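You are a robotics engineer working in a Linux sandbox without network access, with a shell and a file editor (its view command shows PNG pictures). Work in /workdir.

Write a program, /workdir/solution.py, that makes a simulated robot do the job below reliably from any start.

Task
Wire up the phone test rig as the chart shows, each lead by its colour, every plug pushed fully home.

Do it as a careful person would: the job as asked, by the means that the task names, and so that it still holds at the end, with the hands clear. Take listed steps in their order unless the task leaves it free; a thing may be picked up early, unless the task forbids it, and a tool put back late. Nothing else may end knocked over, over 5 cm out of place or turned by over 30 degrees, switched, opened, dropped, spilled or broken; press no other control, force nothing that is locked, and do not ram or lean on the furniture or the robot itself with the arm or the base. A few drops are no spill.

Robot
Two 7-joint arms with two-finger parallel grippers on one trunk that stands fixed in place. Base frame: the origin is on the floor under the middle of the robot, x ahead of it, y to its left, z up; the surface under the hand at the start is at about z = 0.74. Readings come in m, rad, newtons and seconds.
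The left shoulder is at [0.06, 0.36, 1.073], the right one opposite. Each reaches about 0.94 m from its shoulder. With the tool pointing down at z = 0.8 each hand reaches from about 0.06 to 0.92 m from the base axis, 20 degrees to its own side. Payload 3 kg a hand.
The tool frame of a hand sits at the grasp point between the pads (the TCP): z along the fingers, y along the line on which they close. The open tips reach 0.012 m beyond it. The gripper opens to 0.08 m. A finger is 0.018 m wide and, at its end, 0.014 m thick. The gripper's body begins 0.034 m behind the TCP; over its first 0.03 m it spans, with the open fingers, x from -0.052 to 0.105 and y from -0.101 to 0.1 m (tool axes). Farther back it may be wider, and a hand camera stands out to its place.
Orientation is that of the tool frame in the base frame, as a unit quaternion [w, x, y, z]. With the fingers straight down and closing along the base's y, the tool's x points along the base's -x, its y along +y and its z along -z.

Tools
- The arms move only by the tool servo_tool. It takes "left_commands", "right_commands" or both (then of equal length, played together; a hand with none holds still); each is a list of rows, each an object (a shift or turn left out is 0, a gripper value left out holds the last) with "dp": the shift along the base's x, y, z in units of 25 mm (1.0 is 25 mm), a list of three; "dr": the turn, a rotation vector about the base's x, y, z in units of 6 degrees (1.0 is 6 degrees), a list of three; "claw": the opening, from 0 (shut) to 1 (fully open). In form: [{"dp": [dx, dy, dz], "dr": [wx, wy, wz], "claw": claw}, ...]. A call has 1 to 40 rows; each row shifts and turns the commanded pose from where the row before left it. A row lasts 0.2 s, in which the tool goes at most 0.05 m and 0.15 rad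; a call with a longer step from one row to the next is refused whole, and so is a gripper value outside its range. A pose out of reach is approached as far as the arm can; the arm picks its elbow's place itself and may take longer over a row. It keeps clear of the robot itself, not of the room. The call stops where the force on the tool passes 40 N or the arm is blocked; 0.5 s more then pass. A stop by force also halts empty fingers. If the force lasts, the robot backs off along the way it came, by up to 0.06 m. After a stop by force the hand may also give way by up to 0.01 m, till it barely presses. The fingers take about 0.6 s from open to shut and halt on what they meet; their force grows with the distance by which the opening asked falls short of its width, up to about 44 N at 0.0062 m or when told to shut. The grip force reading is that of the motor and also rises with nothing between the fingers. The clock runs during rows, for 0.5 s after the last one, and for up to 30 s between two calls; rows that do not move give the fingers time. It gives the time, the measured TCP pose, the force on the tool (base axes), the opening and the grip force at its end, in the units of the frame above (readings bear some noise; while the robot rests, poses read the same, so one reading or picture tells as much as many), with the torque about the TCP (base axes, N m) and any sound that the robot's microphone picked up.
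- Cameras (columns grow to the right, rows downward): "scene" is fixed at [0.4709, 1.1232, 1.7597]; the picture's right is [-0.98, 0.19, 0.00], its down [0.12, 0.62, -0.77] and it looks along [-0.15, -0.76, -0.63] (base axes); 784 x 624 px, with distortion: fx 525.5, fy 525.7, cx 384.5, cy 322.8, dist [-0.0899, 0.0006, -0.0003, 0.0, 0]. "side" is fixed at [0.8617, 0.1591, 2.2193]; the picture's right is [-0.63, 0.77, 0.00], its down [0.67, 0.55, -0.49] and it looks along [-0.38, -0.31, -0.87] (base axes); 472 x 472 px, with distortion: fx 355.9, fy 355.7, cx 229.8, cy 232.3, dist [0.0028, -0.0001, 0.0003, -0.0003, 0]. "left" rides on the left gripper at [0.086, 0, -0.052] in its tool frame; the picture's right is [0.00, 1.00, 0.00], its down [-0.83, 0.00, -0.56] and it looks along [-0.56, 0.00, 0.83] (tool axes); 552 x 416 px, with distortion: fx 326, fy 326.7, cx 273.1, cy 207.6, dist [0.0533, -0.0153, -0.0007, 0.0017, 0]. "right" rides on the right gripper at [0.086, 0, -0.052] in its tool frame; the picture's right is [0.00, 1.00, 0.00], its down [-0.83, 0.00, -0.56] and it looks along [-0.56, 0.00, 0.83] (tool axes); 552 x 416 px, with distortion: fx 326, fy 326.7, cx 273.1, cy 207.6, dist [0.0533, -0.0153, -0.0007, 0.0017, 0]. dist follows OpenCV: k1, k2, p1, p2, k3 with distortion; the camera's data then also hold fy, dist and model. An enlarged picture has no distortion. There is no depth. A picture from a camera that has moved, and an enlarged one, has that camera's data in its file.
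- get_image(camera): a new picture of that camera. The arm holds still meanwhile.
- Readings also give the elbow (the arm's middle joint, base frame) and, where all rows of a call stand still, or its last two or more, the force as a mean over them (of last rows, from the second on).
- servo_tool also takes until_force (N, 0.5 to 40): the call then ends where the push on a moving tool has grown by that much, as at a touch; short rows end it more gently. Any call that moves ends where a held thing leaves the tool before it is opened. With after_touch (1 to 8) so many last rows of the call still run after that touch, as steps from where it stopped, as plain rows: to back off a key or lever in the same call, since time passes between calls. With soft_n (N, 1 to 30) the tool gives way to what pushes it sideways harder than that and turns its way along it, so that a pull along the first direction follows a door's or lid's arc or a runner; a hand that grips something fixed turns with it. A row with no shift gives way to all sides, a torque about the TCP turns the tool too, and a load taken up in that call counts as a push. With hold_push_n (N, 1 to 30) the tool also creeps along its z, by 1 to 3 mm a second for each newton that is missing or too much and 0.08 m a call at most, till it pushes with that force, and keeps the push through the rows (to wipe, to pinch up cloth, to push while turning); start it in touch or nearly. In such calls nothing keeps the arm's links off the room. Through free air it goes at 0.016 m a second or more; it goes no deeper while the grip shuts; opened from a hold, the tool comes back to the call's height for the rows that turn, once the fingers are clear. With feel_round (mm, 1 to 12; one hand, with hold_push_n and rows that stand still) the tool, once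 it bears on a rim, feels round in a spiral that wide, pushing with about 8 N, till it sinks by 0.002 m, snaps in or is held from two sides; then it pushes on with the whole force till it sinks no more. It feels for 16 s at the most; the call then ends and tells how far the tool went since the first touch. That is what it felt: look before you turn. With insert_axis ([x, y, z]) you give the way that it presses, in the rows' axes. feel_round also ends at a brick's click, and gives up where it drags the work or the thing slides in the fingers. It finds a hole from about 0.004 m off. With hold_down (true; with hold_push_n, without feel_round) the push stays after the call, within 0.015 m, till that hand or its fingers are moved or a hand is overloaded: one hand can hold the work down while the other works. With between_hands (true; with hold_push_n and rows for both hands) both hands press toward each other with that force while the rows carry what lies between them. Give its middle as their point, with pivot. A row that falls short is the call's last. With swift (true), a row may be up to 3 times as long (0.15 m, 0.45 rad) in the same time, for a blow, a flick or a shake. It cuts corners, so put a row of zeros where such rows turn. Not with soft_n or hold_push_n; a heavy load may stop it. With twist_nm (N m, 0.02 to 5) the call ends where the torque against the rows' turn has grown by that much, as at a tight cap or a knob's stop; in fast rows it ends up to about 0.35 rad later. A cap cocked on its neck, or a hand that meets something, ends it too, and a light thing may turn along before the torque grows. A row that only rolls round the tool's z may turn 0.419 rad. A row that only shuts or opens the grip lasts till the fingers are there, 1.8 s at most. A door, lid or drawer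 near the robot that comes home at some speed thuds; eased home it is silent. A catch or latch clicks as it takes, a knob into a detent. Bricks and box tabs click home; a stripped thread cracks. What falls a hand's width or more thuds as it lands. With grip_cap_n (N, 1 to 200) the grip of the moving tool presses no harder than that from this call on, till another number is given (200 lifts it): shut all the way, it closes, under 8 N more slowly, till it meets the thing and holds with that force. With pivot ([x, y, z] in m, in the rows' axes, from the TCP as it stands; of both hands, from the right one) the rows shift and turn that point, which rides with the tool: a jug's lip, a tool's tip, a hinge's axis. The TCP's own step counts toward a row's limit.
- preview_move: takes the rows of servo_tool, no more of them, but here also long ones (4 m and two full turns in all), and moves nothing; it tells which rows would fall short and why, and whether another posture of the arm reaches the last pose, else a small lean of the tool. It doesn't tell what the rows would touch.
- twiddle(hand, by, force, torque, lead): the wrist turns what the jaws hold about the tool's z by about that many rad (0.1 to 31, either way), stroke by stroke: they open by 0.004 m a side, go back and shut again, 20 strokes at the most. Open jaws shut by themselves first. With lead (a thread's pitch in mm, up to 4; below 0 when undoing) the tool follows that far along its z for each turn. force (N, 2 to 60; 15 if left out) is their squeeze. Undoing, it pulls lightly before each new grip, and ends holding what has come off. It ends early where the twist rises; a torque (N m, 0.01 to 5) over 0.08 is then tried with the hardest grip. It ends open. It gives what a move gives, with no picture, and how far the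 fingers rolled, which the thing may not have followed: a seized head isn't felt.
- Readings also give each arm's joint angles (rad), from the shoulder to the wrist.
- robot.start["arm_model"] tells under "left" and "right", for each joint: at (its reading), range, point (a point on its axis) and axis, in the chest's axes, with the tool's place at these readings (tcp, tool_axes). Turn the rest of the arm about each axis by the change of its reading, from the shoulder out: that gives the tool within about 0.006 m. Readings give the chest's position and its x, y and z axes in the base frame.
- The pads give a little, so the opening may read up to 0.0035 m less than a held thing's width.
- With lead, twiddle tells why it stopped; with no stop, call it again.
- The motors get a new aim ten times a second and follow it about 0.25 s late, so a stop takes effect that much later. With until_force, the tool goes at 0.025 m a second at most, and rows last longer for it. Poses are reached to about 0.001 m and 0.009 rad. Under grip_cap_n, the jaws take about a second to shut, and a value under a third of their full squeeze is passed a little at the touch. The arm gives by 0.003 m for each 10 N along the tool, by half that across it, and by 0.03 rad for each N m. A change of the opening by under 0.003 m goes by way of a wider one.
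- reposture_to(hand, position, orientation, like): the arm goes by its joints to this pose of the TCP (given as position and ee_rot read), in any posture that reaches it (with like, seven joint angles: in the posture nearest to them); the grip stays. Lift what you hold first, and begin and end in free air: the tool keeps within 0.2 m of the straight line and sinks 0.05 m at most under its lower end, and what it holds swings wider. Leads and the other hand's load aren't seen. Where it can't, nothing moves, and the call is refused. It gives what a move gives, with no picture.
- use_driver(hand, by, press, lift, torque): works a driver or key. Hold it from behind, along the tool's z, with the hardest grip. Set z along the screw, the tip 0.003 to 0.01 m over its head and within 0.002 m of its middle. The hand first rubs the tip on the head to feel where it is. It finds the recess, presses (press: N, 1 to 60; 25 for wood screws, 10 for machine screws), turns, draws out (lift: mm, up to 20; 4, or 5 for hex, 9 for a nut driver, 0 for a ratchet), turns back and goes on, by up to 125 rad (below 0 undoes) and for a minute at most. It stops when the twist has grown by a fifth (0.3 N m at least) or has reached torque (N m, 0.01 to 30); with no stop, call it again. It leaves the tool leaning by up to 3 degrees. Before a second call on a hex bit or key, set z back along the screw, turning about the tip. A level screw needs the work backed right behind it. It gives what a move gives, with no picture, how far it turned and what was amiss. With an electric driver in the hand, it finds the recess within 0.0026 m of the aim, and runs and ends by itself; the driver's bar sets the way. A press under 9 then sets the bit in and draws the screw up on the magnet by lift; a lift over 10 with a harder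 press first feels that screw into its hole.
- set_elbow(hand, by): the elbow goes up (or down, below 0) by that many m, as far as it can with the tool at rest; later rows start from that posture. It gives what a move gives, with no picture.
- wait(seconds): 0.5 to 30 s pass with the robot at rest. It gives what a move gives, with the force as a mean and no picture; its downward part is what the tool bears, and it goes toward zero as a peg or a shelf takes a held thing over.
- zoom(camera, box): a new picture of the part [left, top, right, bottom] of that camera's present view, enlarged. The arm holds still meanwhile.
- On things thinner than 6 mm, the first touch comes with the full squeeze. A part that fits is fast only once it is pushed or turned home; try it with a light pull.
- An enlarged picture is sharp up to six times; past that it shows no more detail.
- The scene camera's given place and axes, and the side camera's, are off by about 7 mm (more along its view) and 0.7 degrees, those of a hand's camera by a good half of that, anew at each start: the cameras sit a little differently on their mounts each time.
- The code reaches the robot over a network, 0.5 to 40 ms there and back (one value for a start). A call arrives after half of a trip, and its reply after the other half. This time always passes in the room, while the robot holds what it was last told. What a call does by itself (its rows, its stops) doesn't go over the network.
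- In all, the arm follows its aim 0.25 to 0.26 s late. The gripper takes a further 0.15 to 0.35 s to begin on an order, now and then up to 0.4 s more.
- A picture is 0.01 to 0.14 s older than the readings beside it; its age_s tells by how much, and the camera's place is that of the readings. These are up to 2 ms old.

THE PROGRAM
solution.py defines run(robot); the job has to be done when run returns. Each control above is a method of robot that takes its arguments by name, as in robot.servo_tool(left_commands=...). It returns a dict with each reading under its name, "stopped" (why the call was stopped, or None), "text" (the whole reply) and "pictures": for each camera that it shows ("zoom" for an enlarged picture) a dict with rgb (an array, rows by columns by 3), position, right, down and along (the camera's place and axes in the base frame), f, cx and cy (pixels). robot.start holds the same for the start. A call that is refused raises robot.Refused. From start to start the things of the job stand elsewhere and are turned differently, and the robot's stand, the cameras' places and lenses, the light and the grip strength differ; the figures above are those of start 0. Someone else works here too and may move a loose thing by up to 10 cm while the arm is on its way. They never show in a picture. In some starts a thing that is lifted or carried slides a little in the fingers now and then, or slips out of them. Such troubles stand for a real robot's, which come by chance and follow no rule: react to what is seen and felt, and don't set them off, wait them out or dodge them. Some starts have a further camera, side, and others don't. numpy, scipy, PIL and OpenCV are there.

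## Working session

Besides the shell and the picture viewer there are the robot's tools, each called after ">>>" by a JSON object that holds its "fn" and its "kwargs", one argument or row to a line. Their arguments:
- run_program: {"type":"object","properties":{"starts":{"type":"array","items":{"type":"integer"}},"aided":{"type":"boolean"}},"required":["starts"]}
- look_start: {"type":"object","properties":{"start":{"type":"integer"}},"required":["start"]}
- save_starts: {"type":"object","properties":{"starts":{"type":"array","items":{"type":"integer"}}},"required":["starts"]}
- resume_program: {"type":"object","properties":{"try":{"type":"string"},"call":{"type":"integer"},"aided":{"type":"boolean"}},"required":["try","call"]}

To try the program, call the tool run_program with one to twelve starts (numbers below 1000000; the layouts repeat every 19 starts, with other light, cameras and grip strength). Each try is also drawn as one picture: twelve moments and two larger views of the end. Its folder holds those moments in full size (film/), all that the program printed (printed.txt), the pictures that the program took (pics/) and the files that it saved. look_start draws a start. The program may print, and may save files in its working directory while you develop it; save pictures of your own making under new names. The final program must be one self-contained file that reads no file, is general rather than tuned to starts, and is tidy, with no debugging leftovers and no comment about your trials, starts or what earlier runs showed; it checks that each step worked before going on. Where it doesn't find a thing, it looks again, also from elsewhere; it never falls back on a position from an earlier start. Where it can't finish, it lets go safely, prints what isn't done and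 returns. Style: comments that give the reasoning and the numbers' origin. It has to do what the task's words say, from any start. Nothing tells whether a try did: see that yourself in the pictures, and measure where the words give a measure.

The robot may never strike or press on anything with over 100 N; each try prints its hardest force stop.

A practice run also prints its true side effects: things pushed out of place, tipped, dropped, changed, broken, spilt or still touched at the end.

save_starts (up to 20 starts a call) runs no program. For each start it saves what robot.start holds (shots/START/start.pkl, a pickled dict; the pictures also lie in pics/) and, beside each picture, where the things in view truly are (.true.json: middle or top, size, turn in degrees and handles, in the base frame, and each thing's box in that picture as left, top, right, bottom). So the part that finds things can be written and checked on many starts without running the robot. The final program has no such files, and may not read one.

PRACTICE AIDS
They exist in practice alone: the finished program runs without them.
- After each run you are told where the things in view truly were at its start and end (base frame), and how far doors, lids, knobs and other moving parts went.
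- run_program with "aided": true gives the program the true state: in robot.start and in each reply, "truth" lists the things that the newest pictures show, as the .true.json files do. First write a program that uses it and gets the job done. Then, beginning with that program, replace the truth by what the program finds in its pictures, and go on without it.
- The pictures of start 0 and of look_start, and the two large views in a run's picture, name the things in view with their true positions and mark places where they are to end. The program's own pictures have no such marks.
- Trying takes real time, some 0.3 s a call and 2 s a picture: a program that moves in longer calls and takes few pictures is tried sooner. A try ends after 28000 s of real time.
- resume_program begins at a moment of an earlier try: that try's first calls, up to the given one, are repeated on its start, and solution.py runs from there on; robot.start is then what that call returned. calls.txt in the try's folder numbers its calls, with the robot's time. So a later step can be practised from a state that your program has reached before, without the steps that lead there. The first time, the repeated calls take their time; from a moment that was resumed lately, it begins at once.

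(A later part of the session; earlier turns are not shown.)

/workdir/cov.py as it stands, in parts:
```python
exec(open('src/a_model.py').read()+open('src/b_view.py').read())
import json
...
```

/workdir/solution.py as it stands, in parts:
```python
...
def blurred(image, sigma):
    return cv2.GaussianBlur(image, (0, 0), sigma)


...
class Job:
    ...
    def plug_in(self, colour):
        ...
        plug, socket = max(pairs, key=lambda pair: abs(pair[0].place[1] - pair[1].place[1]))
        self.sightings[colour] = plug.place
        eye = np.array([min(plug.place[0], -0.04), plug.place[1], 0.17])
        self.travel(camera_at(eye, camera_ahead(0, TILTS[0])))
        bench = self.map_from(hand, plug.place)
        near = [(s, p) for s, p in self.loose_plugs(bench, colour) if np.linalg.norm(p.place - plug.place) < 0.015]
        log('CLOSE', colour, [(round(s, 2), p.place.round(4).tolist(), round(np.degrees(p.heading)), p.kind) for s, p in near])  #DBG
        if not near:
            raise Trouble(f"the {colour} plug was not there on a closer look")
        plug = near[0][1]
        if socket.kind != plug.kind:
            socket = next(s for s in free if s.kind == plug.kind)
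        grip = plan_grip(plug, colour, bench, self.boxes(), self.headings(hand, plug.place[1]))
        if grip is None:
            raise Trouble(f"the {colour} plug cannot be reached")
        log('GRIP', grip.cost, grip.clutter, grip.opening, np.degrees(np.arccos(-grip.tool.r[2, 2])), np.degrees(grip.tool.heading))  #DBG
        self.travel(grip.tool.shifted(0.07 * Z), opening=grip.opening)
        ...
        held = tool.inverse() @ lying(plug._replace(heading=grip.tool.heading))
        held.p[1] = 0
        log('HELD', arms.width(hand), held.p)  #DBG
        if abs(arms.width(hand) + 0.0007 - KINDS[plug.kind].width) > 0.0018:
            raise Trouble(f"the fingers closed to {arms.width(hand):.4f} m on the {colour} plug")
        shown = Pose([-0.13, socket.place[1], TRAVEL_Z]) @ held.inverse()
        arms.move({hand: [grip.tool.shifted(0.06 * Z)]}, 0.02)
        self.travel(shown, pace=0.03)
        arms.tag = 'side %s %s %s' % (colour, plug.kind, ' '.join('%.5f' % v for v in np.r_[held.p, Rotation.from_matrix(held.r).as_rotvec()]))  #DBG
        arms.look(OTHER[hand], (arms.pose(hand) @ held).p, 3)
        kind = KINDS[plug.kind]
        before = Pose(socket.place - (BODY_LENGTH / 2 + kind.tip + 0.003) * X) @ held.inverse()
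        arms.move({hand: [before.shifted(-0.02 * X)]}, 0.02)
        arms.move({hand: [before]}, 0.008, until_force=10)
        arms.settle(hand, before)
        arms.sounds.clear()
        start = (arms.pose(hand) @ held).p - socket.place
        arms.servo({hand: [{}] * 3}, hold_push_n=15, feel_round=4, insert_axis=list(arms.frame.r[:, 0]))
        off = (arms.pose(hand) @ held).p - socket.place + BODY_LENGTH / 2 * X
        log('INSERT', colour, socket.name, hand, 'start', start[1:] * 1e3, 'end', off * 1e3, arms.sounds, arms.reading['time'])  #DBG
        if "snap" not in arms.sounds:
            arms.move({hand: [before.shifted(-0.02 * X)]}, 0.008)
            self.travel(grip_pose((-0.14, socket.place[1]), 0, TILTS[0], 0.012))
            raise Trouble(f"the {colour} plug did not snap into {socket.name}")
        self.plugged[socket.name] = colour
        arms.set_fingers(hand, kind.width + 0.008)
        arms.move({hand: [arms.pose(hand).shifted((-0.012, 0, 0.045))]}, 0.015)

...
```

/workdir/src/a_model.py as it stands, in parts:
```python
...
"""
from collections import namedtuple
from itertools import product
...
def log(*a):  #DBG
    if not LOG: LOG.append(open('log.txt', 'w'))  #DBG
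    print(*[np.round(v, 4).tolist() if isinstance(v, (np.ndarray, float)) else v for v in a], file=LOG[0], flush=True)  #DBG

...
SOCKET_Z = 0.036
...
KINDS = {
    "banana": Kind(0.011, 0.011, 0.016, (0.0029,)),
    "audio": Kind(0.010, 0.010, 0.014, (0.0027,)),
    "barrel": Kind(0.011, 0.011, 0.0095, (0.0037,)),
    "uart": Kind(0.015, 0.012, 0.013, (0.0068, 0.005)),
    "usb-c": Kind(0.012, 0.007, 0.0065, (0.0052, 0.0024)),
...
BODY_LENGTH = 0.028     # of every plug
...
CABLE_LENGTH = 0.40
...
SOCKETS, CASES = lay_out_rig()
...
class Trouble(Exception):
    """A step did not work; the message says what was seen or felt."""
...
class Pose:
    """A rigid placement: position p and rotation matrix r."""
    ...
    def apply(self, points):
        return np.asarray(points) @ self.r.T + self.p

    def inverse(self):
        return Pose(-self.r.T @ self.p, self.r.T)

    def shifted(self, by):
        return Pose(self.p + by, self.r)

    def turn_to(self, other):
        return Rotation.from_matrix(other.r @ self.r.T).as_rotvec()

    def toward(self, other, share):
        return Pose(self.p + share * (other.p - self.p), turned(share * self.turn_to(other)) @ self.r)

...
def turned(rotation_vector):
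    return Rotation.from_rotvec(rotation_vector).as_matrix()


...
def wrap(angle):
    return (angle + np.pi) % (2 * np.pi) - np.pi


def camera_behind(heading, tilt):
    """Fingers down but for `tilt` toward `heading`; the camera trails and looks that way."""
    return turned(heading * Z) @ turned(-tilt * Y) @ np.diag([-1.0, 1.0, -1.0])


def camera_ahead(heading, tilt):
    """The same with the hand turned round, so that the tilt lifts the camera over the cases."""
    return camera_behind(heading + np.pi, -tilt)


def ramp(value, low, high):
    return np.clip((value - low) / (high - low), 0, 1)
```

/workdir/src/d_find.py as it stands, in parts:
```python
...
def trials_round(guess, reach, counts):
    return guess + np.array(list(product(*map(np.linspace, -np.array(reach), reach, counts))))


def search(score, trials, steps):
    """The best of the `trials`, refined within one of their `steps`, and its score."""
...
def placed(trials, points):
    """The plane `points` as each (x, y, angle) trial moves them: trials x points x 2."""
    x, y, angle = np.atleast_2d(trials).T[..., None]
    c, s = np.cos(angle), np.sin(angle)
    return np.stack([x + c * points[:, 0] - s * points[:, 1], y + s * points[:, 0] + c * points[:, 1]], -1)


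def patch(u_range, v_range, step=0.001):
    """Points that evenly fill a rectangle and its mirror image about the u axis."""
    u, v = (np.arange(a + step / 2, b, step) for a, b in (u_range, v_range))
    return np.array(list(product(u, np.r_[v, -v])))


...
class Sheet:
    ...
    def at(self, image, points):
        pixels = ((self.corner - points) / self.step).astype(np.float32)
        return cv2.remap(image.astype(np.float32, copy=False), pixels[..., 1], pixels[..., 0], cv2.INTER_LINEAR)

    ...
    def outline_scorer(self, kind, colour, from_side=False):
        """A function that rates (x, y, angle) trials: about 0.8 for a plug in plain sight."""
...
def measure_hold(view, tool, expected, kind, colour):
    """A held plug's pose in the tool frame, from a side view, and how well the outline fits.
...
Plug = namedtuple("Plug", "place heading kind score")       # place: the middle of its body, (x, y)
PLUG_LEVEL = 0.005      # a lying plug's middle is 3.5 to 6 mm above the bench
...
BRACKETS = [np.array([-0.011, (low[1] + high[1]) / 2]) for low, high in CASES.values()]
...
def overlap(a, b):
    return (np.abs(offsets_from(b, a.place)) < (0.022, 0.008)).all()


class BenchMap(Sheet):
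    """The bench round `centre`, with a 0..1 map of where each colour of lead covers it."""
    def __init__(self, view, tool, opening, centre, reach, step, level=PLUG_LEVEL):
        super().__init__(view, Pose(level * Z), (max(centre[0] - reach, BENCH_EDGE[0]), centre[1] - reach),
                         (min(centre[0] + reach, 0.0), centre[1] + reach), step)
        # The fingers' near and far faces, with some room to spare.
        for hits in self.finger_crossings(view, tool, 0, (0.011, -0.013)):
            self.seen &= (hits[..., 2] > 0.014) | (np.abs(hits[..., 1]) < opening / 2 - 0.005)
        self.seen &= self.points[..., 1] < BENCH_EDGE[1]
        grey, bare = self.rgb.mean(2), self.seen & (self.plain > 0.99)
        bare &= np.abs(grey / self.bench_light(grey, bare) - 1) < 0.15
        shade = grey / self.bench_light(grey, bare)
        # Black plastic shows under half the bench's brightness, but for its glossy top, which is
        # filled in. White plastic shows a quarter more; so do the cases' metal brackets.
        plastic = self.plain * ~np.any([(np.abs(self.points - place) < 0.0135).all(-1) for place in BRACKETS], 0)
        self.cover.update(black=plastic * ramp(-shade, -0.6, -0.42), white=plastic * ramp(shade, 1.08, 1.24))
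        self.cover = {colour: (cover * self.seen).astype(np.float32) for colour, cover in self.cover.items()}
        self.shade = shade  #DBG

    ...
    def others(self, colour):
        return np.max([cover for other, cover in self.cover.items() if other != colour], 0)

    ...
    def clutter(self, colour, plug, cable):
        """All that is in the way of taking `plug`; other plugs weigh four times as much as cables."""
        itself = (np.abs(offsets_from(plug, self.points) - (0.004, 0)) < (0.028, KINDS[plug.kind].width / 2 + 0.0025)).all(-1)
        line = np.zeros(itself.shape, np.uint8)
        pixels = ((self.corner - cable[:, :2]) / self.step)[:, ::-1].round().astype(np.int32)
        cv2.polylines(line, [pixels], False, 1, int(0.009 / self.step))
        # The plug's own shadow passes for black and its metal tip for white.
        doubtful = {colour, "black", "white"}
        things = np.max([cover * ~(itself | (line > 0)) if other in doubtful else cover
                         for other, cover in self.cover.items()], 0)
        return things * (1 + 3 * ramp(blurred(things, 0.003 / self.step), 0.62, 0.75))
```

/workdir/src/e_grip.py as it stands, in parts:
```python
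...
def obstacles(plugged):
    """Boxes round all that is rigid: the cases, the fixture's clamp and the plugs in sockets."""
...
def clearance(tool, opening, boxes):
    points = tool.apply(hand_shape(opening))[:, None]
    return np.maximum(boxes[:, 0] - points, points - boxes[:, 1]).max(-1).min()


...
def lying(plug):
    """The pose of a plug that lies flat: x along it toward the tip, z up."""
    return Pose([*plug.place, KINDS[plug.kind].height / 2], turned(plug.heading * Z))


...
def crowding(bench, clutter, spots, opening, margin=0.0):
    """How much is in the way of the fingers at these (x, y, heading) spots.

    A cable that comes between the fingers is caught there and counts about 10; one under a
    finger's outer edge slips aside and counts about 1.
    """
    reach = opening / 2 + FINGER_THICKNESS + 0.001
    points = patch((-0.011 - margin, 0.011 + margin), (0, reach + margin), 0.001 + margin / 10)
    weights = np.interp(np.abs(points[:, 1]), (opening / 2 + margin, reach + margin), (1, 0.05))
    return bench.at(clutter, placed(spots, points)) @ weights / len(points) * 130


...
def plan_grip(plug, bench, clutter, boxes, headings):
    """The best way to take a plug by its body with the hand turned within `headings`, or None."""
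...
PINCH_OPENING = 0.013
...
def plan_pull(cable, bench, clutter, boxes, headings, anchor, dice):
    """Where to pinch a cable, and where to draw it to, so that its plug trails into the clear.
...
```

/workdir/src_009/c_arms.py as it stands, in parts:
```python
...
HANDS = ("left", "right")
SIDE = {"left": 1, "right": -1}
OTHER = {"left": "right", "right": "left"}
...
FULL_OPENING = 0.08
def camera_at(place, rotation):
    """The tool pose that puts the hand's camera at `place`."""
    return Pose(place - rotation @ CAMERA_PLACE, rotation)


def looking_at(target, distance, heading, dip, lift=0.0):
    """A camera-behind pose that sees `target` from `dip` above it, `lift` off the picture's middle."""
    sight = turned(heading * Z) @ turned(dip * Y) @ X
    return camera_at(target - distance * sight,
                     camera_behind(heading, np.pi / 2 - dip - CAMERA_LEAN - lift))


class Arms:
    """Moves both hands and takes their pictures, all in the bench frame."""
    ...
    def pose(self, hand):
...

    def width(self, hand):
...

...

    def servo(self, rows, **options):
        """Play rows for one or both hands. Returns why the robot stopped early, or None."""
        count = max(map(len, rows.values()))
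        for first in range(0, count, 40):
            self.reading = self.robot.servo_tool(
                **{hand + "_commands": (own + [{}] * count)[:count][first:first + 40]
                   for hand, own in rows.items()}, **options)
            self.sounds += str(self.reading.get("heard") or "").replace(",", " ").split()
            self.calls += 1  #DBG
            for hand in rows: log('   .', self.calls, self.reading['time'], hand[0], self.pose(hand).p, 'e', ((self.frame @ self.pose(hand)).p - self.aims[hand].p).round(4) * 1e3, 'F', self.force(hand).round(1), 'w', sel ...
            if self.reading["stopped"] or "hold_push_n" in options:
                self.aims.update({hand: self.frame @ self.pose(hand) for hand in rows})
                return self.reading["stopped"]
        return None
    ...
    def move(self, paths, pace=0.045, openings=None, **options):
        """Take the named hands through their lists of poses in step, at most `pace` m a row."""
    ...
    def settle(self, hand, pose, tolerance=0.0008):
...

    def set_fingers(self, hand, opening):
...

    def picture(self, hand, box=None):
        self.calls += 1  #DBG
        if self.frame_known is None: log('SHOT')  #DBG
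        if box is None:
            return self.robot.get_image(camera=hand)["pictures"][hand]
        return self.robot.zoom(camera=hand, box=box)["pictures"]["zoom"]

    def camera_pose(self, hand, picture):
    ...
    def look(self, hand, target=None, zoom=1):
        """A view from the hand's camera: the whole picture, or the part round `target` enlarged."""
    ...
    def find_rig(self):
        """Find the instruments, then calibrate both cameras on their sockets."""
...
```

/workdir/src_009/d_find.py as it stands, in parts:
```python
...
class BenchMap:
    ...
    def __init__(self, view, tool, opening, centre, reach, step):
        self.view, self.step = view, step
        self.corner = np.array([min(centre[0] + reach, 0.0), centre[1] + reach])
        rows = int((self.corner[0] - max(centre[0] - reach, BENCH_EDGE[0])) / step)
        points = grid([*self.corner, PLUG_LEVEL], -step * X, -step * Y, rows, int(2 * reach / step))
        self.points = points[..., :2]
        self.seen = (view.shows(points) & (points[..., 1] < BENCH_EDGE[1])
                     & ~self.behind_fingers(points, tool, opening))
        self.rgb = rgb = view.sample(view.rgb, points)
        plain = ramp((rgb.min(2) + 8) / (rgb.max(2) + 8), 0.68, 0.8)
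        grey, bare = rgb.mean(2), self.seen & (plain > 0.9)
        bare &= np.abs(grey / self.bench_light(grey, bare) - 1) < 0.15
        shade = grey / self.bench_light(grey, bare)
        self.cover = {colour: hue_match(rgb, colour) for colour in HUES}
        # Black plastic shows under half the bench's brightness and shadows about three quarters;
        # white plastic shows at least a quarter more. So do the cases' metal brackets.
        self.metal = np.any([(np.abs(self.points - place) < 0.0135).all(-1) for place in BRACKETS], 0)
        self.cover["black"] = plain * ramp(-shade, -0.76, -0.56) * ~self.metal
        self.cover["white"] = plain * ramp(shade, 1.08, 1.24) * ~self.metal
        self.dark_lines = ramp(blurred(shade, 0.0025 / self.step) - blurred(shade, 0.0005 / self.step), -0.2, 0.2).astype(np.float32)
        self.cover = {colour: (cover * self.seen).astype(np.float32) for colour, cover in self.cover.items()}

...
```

View /workdir/v/a.png

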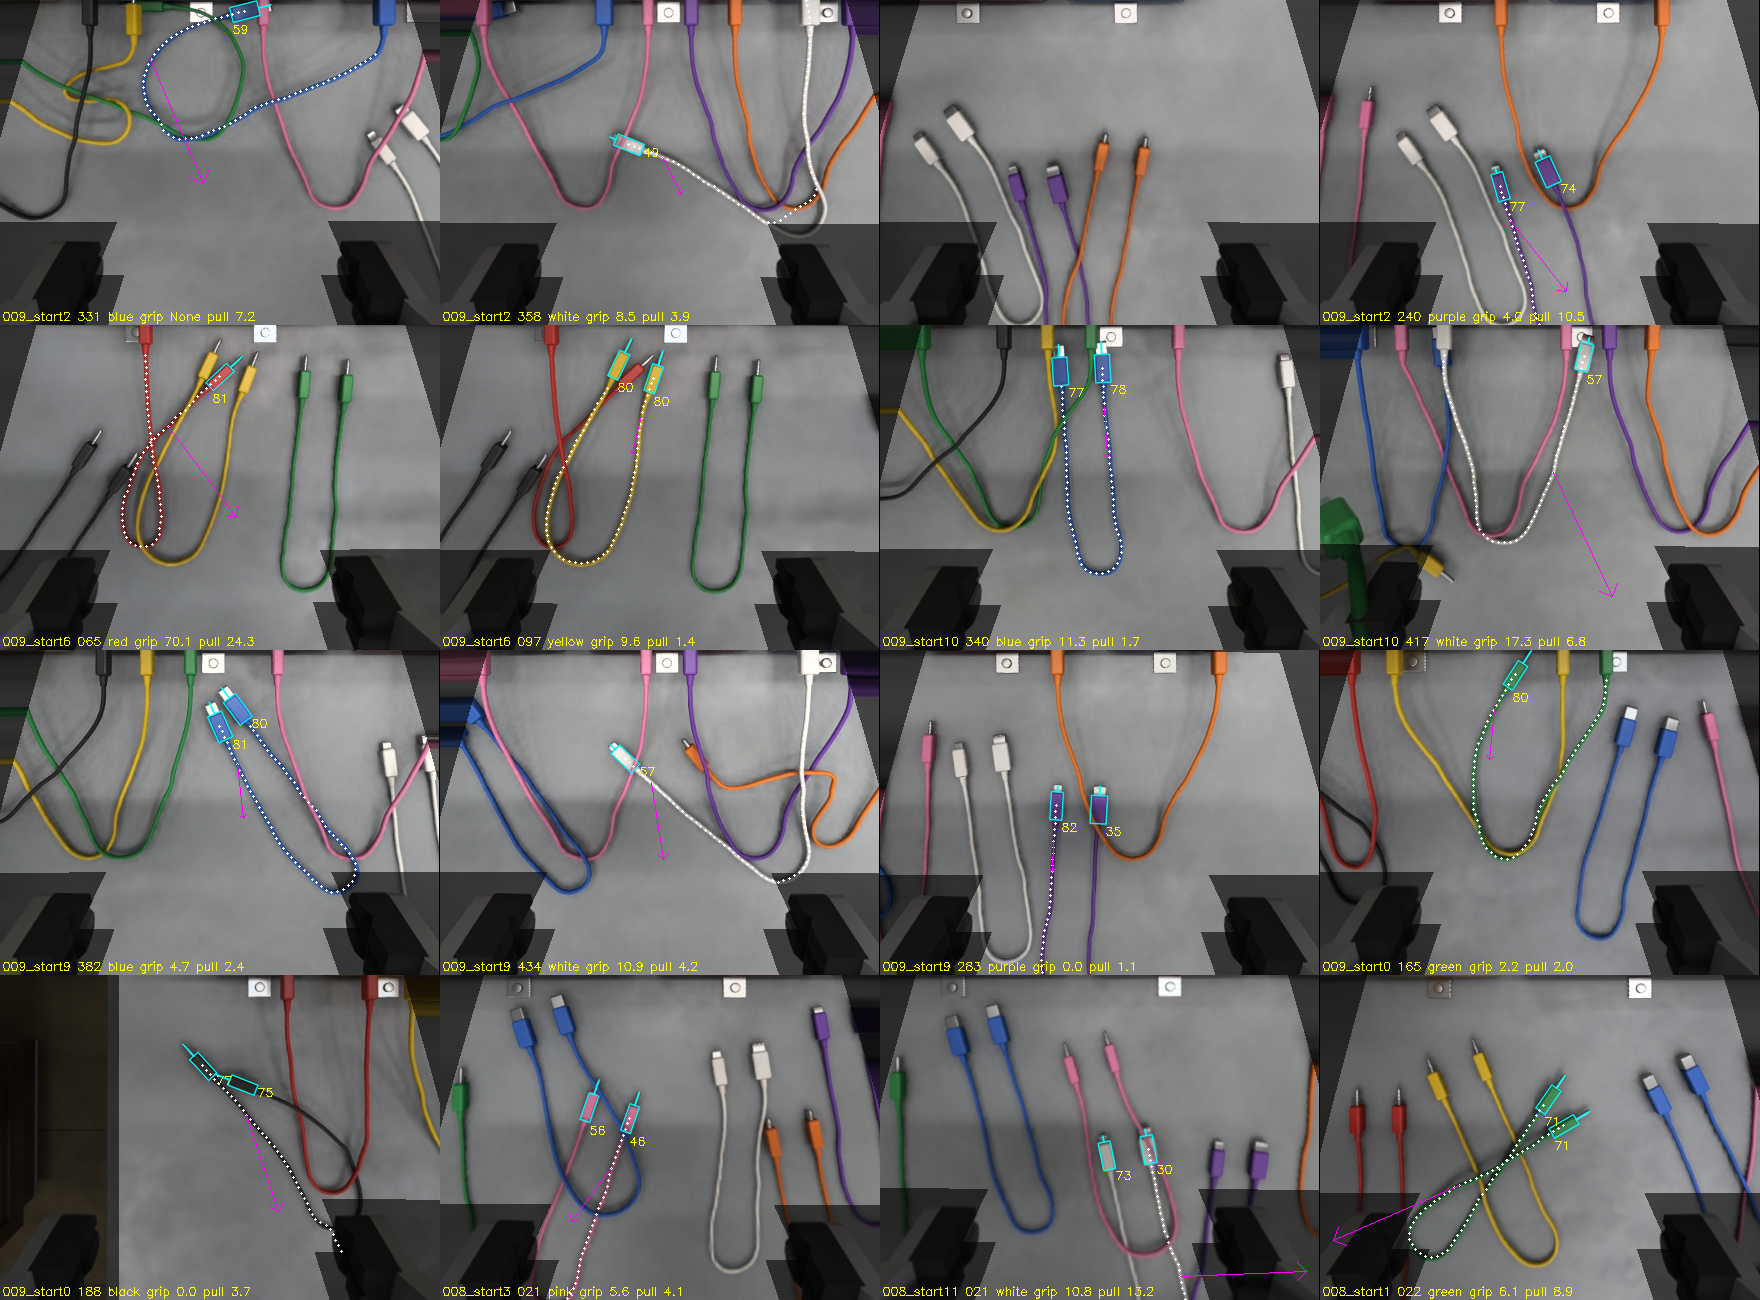

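```bash
cd /workdir && python3 - <<'E'
s=open('src/d_find.py').read()
s=s.replace('''        """All that is in the way of taking `plug`; other plugs weigh four times as much as cables."""''','''        """Two maps of what is in the way of taking `plug`: anything at all, and other plugs."""''')
s=s.replace('''        return things * (1 + 3 * ramp(blurred(things, 0.003 / self.step), 0.62, 0.75))
''','''        cores = ramp(blurred(things, 0.003 / self.step), 0.68, 0.78)
        bodies = things * cv2.dilate(cores, np.ones((int(0.009 / self.step),) * 2))
        return np.dstack([things + 0.15 * ~self.seen, bodies]).astype(np.float32)
''')
s=s.replace('''        plastic = self.plain * ~np.any([(np.abs(self.points - place) < 0.0135).all(-1) for place in BRACKETS], 0)
        self.cover.update(black=plastic * ramp(-shade, -0.6, -0.42), white=plastic * ramp(shade, 1.08, 1.24))
''','''        metal = np.any([(np.abs(self.points - place) < 0.0135).all(-1) for place in BRACKETS], 0)
        self.cover.update(black=self.plain * ramp(-shade, -0.6, -0.42), white=self.plain * ramp(shade, 1.08, 1.24) * ~metal)
''')
s=s.replace("opening / 2 - 0.005)","opening / 2 - 0.007)")
open('src/d_find.py','w').write(s)
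s=open('src/e_grip.py').read()
s=s.replace('''    finger's outer edge slips aside and counts about 1.
''','''    finger's outer edge slips aside and counts about 1. A finger cannot get past another plug.
''')
s=s.replace('''    return bench.at(clutter, placed(spots, points)) @ weights / len(points) * 130
''','''    things, bodies = np.moveaxis(bench.at(clutter, placed(spots, points)), -1, 0)
    return (things * weights + 2.5 * bodies).mean(1) * 130
''')
open('src/e_grip.py','w').write(s)
s=open('src/c_arms.py').read()
s=s.replace('''            self.sounds += str(self.reading.get("heard") or "").replace(",", " ").split()
''','''            self.listen(self.reading)
''')
s=s.replace('''    def servo(self, rows, **options):''','''    def listen(self, reply):
        self.sounds += str(reply.get("heard") or "").replace(",", " ").split()

    def servo(self, rows, **options):''')
s=s.replace('''        if box is None:
            return self.robot.get_image(camera=hand)["pictures"][hand]
        return self.robot.zoom(camera=hand, box=box)["pictures"]["zoom"]
''','''        reply = self.robot.zoom(camera=hand, box=box) if box else self.robot.get_image(camera=hand)
        self.listen(reply)
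        if reply.get("heard"): log('NOTE heard in picture', reply["heard"])  #DBG
        return reply["pictures"]["zoom" if box else hand]
''')
open('src/c_arms.py','w').write(s)
s=open('src/a_model.py').read()
s=s.replace("from collections import namedtuple","from collections import Counter, namedtuple")
open('src/a_model.py','w').write(s)
E
cat > src/g_job.py <<'E'
# ---------------------------------------------------------------------------------------------
# The job
# ---------------------------------------------------------------------------------------------

WIRING = {"red": (1, 2), "yellow": (3, 6), "green": (4, 7), "black": (0, 5), "orange": (14, 17),
          "purple": (13, 16), "blue": (8, 11), "pink": (9, 12), "white": (10, 15)}
LOOK_TILT = np.radians(15)
SHOW_X, SHOW_Z = -0.075, 0.065      # where a held plug is measured: just clear of the plugged leads
TRAVEL_Z = 0.09                     # with the TCP this high the hand passes over every case
SNAG_FORCE = 5      # N: well over a lead's weight and stiffness, half of what it takes to unseat a plug
PATIENCE = 16       # tries in a row at one lead


class Job:
    def __init__(self, robot):
        self.arms = Arms(robot)
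        self.hand = None                # the working hand; the other one watches it
        self.wiring = {colour: [SOCKETS[i] for i in pair] for colour, pair in WIRING.items()}
        self.plugged = {}               # socket name -> colour
        self.sightings = {}             # colour -> y of its loose plugs when last seen
        self.tries = Counter()          # colour -> tries since one of its plugs went in
        self.stuck = set()              # leads to be moved before they are gripped again
        self.waited = set()             # (lead, lead that lay on top of it)
        self.drift = {hand: np.zeros(3) for hand in HANDS}      # sockets as felt, less as seen
        self.dice = np.random.default_rng(0)

    def free_sockets(self, colour):
        return [socket for socket in self.wiring[colour] if socket.name not in self.plugged]

    def used_sockets(self, colour=None):
        return [socket for socket in SOCKETS if socket.name in self.plugged
                and colour in (None, self.plugged[socket.name])]

    # ----- getting about -----

    def watch_pose(self, y):
        """Where the other hand stands, out of the way, to see a plug held at `y` from the side."""
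        return looking_at(np.array([SHOW_X, y, SHOW_Z]), 0.31, SIDE[self.hand] * np.pi / 2, *np.radians([15, 10]))

    def travel(self, *path, opening=None, **options):
        """Take the working hand along `path`, with the other one keeping its distance."""
        stopped = self.arms.move({self.hand: path, OTHER[self.hand]: [self.watch_pose(pose.p[1]) for pose in path]},
                                 openings=None if opening is None else {self.hand: opening}, **options)
        if stopped:
            raise Trouble(f"the {self.hand} hand {stopped}")

    def carry(self, *path):
        self.travel(*path, pace=0.02, until_force=SNAG_FORCE)

    def feel_to(self, *path, pace=0.005):
        """Move the working hand alone till it meets something. Returns whether it did."""
        return bool(self.arms.move({self.hand: path}, pace, until_force=SNAG_FORCE))

    def at_height(self, z):
        tool = self.arms.pose(self.hand)
        return tool.shifted((z - tool.p[2]) * Z)

    def hand_for(self, y):
        return "left" if y + self.arms.frame.p[1] > 0 else "right"

    def headings(self, y):
        """The headings that the working hand's last joint allows it at `y`."""
        side = SIDE[self.hand]
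        inward = np.arctan2(0.36 - side * (self.arms.frame.p[1] + y), 0.5)
        return sorted(side * np.array([-np.radians(38) - inward, np.radians(100)]))

    # ----- looking -----

    def look_down(self, place, height):
        self.travel(camera_at(np.array([*place, height]), camera_ahead(0, LOOK_TILT)), opening=FULL_OPENING)

    def wide_map(self, hand):
        self.arms.tag = 'over'  #DBG
        view = self.arms.look(hand)
        return BenchMap(view, self.arms.pose(hand), self.arms.width(hand), (-0.15, view.pose.p[1]), 0.22, 0.001)

    def overview(self, y, near):
        """A map of the bench round `y`, by the hand that can work between there and `near`."""
        y = np.clip(y, -0.9, 0.03)
        self.hand = self.hand_for((2 * y + near) / 3)
        self.look_down((-0.05, y), 0.26)
        return self.wide_map(self.hand)

    def close_map(self, place, reach=0.065, level=PLUG_LEVEL):
        """A map from straight above, so that raised cables show where they really are."""
        self.look_down((min(place[0], -0.028), place[1]), 0.165 + level + max(0, reach - 0.08))
        self.arms.tag = 'close %.4f %.4f %.4f %.4f' % (*place, reach, level)  #DBG
        view = self.arms.look(self.hand, [*place, level], 1.4)
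        return BenchMap(view, self.arms.pose(self.hand), self.arms.width(self.hand), place, reach, 0.0005, level)

    def as_seen(self, socket, bench):
        """Where a seated plug shows on a map of the bench."""
        eye, middle = bench.eye, socket.place - BODY_LENGTH / 2 * X - PLUG_LEVEL * Z
        return Plug((eye + (middle - eye) * eye[2] / (eye[2] - middle[2]))[:2], 0, socket.kind, 1)

    def loose_plugs(self, bench, colour):
        free = self.free_sockets(colour)
        # Any seated plug casts a shadow that may pass for black.
        seated = [self.as_seen(socket, bench) for socket in self.used_sockets(None if colour == "black" else colour)]
        return [plug for plug in bench.plugs(colour, sorted({socket.kind for socket in free}))
                if plug.place[0] < -0.005 and not any(overlap(plug, other) for other in seated)][:len(free)]

    def survey(self):
        """Turn both cameras to the front and note where each lead lies."""
        arms = self.arms
        stops = {"left": (-0.02, -0.26), "right": (-0.5, -0.74)}
        # Each wrist can turn round only by way of the other hand's side.
        arms.move({hand: [Pose([-0.13, stops[hand][0], 0.19], camera_behind(-SIDE[hand] * np.pi / 2, 0))]
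                   for hand in HANDS})
        found = {colour: [] for colour in self.wiring}
        for stop in range(2):
            arms.move({hand: [camera_at(np.array([-0.05, stops[hand][stop], 0.26]), camera_ahead(0, LOOK_TILT))]
                       for hand in HANDS})
            for hand in HANDS:
                bench = self.wide_map(hand)
                for colour in found:
                    found[colour] += self.loose_plugs(bench, colour)
        self.sightings = {colour: max(plugs, key=lambda plug: plug.score).place[1]
                          for colour, plugs in found.items() if plugs}
        log('SURVEY', {c: round(float(y), 3) for c, y in self.sightings.items()})  #DBG

    def find(self, colour):
        """A map centred on this lead, and its loose plugs; none if they are hidden."""
        home = np.mean([socket.place[1] for socket in self.free_sockets(colour)])
        start = self.sightings.get(colour, home)
        # A plugged lead cannot be far, but a loose one may be anywhere.
        shifts = (0, 0.2, -0.2) if self.used_sockets(colour) else (0, 0.2, -0.2, 0.4, -0.4, 0.6, -0.6)
        best = None
        for y in (start + shift for shift in shifts if -1.0 < start + shift < 0.15):
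            bench = self.overview(y, home)
            plugs = self.loose_plugs(bench, colour)
            if plugs and (best is None or plugs[0].score > best.score):
                best = plugs[0]
            if best and best.score > 0.4:
                break
        if best is None:
            return bench, []
        self.sightings[colour] = best.place[1]
        if abs(best.place[1] - bench.eye[1]) > 0.08:
            bench = self.overview(best.place[1], home)
            plugs = self.loose_plugs(bench, colour)
        return bench, plugs

    # ----- gripping and letting go -----

    def grip_at(self, tool, opening, pace=0.005):
        """Come straight down to `tool` and shut the fingers, unless they land high on something."""
        arms, hover = self.arms, tool.shifted(0.04 * Z)
        self.travel(tool.shifted(max(0.045, TRAVEL_Z - tool.p[2]) * Z), opening=opening)
        arms.move({self.hand: [hover]}, 0.02)
        arms.settle(self.hand, hover)
        if self.feel_to(tool.shifted(0.006 * Z)) or self.feel_to(tool, pace=pace):
            short = arms.pose(self.hand).p[2] - tool.p[2]
            if short > 0.006:       # more than a cable's thickness
                raise Trouble(f"the fingers landed on something {short:.3f} m too high")
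            arms.move({self.hand: [arms.pose(self.hand).shifted(0.0005 * Z)]})
        arms.set_fingers(self.hand, 0)

    def let_go(self):
        """Open the fingers a little and rise to travel height, with no cable caught on them."""
        arms = self.arms
        if arms.width(self.hand) < 0.03:
            arms.set_fingers(self.hand, arms.width(self.hand) + 0.008)
        for away in ((-0.012, 0, 0), (0.01, 0, -0.02), (-0.04, 0, -0.02)):
            if arms.pose(self.hand).p[2] > TRAVEL_Z - 0.005:
                return
            if not self.feel_to(self.at_height(TRAVEL_Z).shifted((away[0], 0, 0))):
                return
            log('NOTE caught while rising')  #DBG
            self.feel_to(arms.pose(self.hand).shifted(-0.015 * Z))

    def put_back(self, tool):
        """Lay what is held where it was taken up, or as near to there as its cable allows."""
        here = self.arms.pose(self.hand)
        if here.p[0] > SHOW_X and here.p[2] > 0.025:
            self.feel_to(here.shifted((SHOW_X - here.p[0]) * X))
        height = max(self.arms.pose(self.hand).p[2], 0.06 * (np.linalg.norm((here.p - tool.p)[:2]) > 0.04))
        try:
            self.carry(self.at_height(height), tool.shifted((height - tool.p[2]) * Z))
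        except Trouble:
            pass        # then it is laid down here
        self.feel_to(self.at_height(tool.p[2] + 0.003))

    # ----- pulling a plug into the clear -----

    def pull_clear(self, colour, bench, plug, cable):
        """Draw a plug out from under other leads, or away from the cases, by its cable."""
        used = self.used_sockets(colour)
        spread = 0.5 * self.tries[colour]       # the longer it takes, the more ways are tried
        pull = plan_pull(cable, bench, bench.clutter(colour, plug, cable[:30]), obstacles(self.used_sockets()),
                         self.headings(plug.place[1]), used[0].place if used else None,
                         lambda: spread * self.dice.random())
        if pull is None:
            raise Trouble(f"the {colour} cable cannot be reached")
        log('PULL', colour, pull.cost, pull.start.p, np.degrees(wrap(pull.start.heading)), pull.end.p, np.degrees(wrap(pull.end.heading)))  #DBG
        # The cable's middle is only 2 mm up, so the fingers go down till they touch the bench.
        self.grip_at(pull.start.shifted(-0.002 * Z), PINCH_OPENING, pace=0.002)
        if self.arms.width(self.hand) < 0.0015:
            raise Trouble(f"the fingers missed the {colour} cable")
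        self.stuck.discard(colour)
        self.sightings[colour] = (pull.end.p[1] + plug.place[1]) / 2
        try:
            self.carry(pull.start.shifted(0.01 * Z), pull.end.shifted(0.01 * Z))
        finally:
            self.feel_to(self.at_height(pull.end.p[2] + 0.003))
        self.let_go()

    def dig_out(self, colour):
        """Follow a lead from its plugged end to where it disappears, and pull on that end."""
        for socket in self.used_sockets(colour):
            y = socket.place[1]
            for _ in range(2):      # the second look is from between the two ends
                bench = self.overview(y, socket.place[1])
                cable = bench.cable(colour, self.as_seen(socket, bench), CABLE_LENGTH + 0.03)[::-1] + (0, 0, np.pi)
                y = (socket.place[1] + cable[0, 1]) / 2
            return self.pull_clear(colour, bench, Plug(cable[0, :2], cable[0, 2] + np.pi, socket.kind, 0), cable)
        raise Trouble(f"no {colour} plug was seen")

    # ----- plugging in -----

    def insertion_pose(self, socket, held):
        """The tool with its plug home; if the hand needs the room, the plug may slope a little."""
        home = Pose(socket.place + self.drift[self.hand] * (0, 1, 1))
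        boxes = obstacles([other for other in self.used_sockets() if other is not socket])
        for slope in np.radians([0, -3, 3, -6, 6]):
            tool = home @ Pose(r=turned(slope * Y)) @ Pose(-BODY_LENGTH / 2 * X) @ held.inverse()
            if tool.r[0, 2] < np.sin(np.radians(42)) and clearance(tool, KINDS[socket.kind].width, boxes) > 0.0005:
                return tool
        raise Trouble("the plug sits too badly in the fingers")

    def push_home(self, socket, held, force, feel):
        """Push till the plug sinks no more. Returns whether it snapped in, and how far it is off."""
        arms = self.arms
        heard = len(arms.sounds)
        arms.servo({self.hand: [{}] * 3}, hold_push_n=force, feel_round=feel, insert_axis=list(arms.frame.r[:, 0]))
        off = (arms.pose(self.hand) @ held).apply(BODY_LENGTH / 2 * X) - socket.place
        log('INSERT', socket.name, self.hand, force, 'off', (off * 1e3).round(1), 'drift', (self.drift[self.hand] * 1e3).round(1), arms.sounds[heard:], arms.reading['time'])  #DBG
        return "snap" in arms.sounds[heard:], off

    def seat(self, colour, socket, held):
        """Measure the plug in the fingers, feel it into its socket and push it home."""
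        arms, hand = self.arms, self.hand
        for _ in range(3):
            self.carry(Pose([SHOW_X, socket.place[1], SHOW_Z]) @ held.inverse())
            arms.tag = 'side %s %s %s' % (colour, socket.kind, ' '.join('%.5f' % v for v in np.r_[held.p, Rotation.from_matrix(held.r).as_rotvec()]))  #DBG
            view = arms.look(OTHER[hand], (arms.pose(hand) @ held).p, 3)
            old = held  #DBG
            held, quality = measure_hold(view, arms.pose(hand), held, socket.kind, colour)
            log('HOLD', quality, ((old.inverse() @ held).p * 1e3).round(1), np.degrees(old.turn_to(held)[1]), arms.width(hand))  #DBG
            if quality < 0.1 or not self.holds(socket.kind):
                raise Trouble(f"the {colour} plug is not held properly")
            before = self.insertion_pose(socket, held).shifted(-(KINDS[socket.kind].tip + 0.003) * X)
            if self.feel_to(before.shifted(-0.008 * X), before):
                raise Trouble(f"the {colour} plug caught before {socket.name}")
            arms.settle(hand, before)
            # The catch takes about 10 N; a plug that went in a little askew needs more.
            snapped, off = self.push_home(socket, held, 18, 4)
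            if not snapped and off[0] > 0.002 - KINDS[socket.kind].tip:
                snapped, off = self.push_home(socket, held, 28, 1)
            if snapped:
                self.drift[hand] += 0.4 * np.clip(off - self.drift[hand], -0.002, 0.002)
                return
            arms.move({hand: [arms.pose(hand).shifted(-0.025 * X)]}, 0.005)
        raise Trouble(f"the {colour} plug did not snap into {socket.name}")

    def holds(self, kind):
        # The pads give, so the opening reads about 0.7 mm less than the plug's width.
        return abs(self.arms.width(self.hand) + 0.0007 - KINDS[kind].width) < 0.0017

    def plug_in(self, colour, plug, socket, grip, covered):
        """Take `plug` to `socket`; `covered` says that a cable lies over its front."""
        arms = self.arms
        self.stuck.add(colour)
        self.grip_at(grip.tool, grip.opening)
        # The width in the fingers tells the two ends of a USB lead apart better than the picture.
        fitting = [s for s in [socket] + self.free_sockets(colour) if self.holds(s.kind)]
        if not fitting:
            raise Trouble(f"the fingers closed to {arms.width(self.hand):.4f} m on the {colour} plug")
        socket, tool = fitting[0], arms.pose(self.hand)
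        held = tool.inverse() @ lying(plug._replace(heading=grip.tool.heading, kind=socket.kind))
        held.p[1] = 0
        drawn = tool.shifted([*(-(0.032 if covered else 0.008) * toward(plug.heading)), 0.006])
        # On a long way the lead is lifted higher, so that it does not sweep the others along.
        height = np.interp(abs(socket.place[1] - plug.place[1]), (0.05, 0.15), (0.07, 0.10))
        try:
            self.carry(drawn, drawn.shifted(height * Z), Pose([SHOW_X, socket.place[1], height]) @ held.inverse())
            self.seat(colour, socket, held)
        except Trouble:
            if arms.width(self.hand) > 0.0015:
                self.put_back(drawn.shifted(-0.006 * Z))
            else:
                self.stuck.discard(colour)
                self.sightings[colour] = arms.pose(self.hand).p[1]
            raise
        self.plugged[socket.name] = colour
        self.stuck.discard(colour)
        self.tries[colour] = 0
        self.let_go()

    # ----- choosing what to do -----

    def grip_for(self, colour, bench, plug):
        clutter = bench.clutter(colour, plug, bench.cable(colour, plug, 0.05))
        grip = plan_grip(plug, bench, clutter, obstacles(self.used_sockets()), self.headings(plug.place[1]))
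        front = placed([*plug.place, plug.heading], patch((0.008, 0.032), (0, 0.003)))
        return grip, bench.at(clutter, front)[..., 0].mean() > 0.06

    def choose(self, colour, bench, plugs):
        """The plug to take next and its socket."""
        free = self.free_sockets(colour)
        if len({socket.kind for socket in free}) == 1 and len(plugs) == 2:     # keep the lead uncrossed
            pairs = list(zip(sorted(plugs, key=lambda plug: -plug.place[1]), free))
        else:
            pairs = [(plug, socket) for plug in plugs for socket in free if socket.kind == plug.kind]

        def cost(plug, socket):
            grip, _ = self.grip_for(colour, bench, plug)
            # A short way leaves the second plug where it is, unless the cable then hangs over it.
            hangs_over = any(abs(other.place[1] - socket.place[1]) < 0.015 and other.place[0] > -0.15
                             for other in plugs if other is not plug)
            return (min(grip.cost if grip else 15, 15) + 30 * abs(plug.place[1] - socket.place[1])
                    + 3 * hangs_over - 8 * plug.score + self.tries[colour] * self.dice.random())

        return min(pairs, key=lambda pair: cost(*pair))

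    def lying_on_top(self, colour, bench, plugs):
        """A lead not yet begun that lies across this one and has not been waited for, or None."""
        path = np.vstack([bench.cable(colour, plug, CABLE_LENGTH / 2)[:, :2] for plug in plugs])
        path = np.linspace(path[:-1], path[1:], 4)[:, np.linalg.norm(np.diff(path, axis=0), axis=1) < 0.01]
        hidden = bench.at(bench.cover[colour], path) < 0.3
        for other in self.wiring:
            if other != colour and not self.used_sockets(other) and (colour, other) not in self.waited:
                if (bench.at(bench.cover[other], path) * hidden > 0.8).sum() >= 2:
                    self.waited |= {(colour, other), (other, colour)}
                    return other
        return None

    def advance(self, colour):
        """Take one step with this lead. Returns another lead if that had better go first."""
        bench, plugs = self.find(colour)
        log('FOUND', colour, [(round(p.score, 2), p.place.round(3).tolist(), round(np.degrees(p.heading)), p.kind) for p in plugs])  #DBG
        if not plugs:
            return self.dig_out(colour)
        if not self.used_sockets(colour) and (other := self.lying_on_top(colour, bench, plugs)):
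            log('NOTE', other, 'lies on', colour)  #DBG
            return other
        plug, socket = self.choose(colour, bench, plugs)
        if others := [other.place[1] for other in plugs if other is not plug]:
            self.sightings[colour] = others[0]
        # Every second try after a failure is a plain grip again, in case the cable is no help.
        if colour not in self.stuck or self.tries[colour] % 4 == 3:
            close = self.close_map(plug.place)
            same = [other for other in close.plugs(colour, [plug.kind]) if np.linalg.norm(other.place - plug.place) < 0.02]
            if same:
                grip, covered = self.grip_for(colour, close, same[0])
                log('CLOSE', colour, same[0].score, same[0].place, np.degrees(same[0].heading), socket.name, 'grip', grip and (round(grip.cost, 1), round(grip.opening, 4), round(np.degrees(grip.tool.heading)), round(np.degrees(np.arccos(-grip.tool.r[2, 2])))), covered)  #DBG
                if grip and grip.cost < 4 + self.tries[colour]:
                    return self.plug_in(colour, same[0], socket, grip, covered)
            elif self.tries[colour] % 2:
                raise Trouble(f"the {colour} plug was not there on a closer look")
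        return self.pull_clear(colour, bench, plug, bench.cable(colour, plug, 0.2))

    # ----- checking -----

    def inspect(self):
        """Look at every plugged socket from above; take those that are not right off the list."""
        for box in CASES:
            sockets = [socket for socket in self.used_sockets() if socket.name.startswith(box)]
            if not sockets:
                continue
            ys = [socket.place[1] for socket in sockets]
            middle = (max(ys) + min(ys)) / 2
            self.hand = self.hand_for(middle)
            panel = self.close_map((-0.028, middle), max(max(ys) - middle + 0.02, 0.065), SOCKET_Z)
            for socket in sockets:
                colour = self.plugged[socket.name]
                fit, quality = search(panel.outline_scorer(socket.kind, colour),
                                      trials_round([-0.022, socket.place[1], 0], (0.012, 0.003, 0.18), (25, 7, 7)),
                                      (0.001, 0.001, 0.03))
                log('CHECK', socket.name, colour, round(quality, 2), ((fit - (-0.014, socket.place[1], 0)) * (1e3, 1e3, 57.3)).round(1))  #DBG

    def work(self):
        self.arms.find_rig()
        self.survey()
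        queue = list(self.wiring)
        while queue:
            colour = queue[0]
            self.tries[colour] += 1
            log('=====', colour, self.tries[colour], self.arms.reading['time'])  #DBG
            try:
                if first := self.advance(colour):
                    self.tries[colour] -= 1
                    queue = [first] + [other for other in queue if other != first]
                    continue
            except Trouble as trouble:
                log('TROUBLE', trouble)  #DBG
                self.let_go()
            if not self.free_sockets(colour) or self.tries[colour] >= PATIENCE:
                queue.remove(colour)
            elif self.tries[colour] % 4 == 0 and self.tries[colour]:
                queue.append(queue.pop(0))      # the others may make way for it
        self.inspect()
        for y in (-0.7, -0.4, -0.1):  #DBG
            self.overview(y, y)  #DBG
        print(len(self.plugged), "plugged")


def run(robot):
    Job(robot).work()
E
python3 build.py && python3 -m pyflakes solution.py 2>/dev/null | head
```

```text
1279 lines
```

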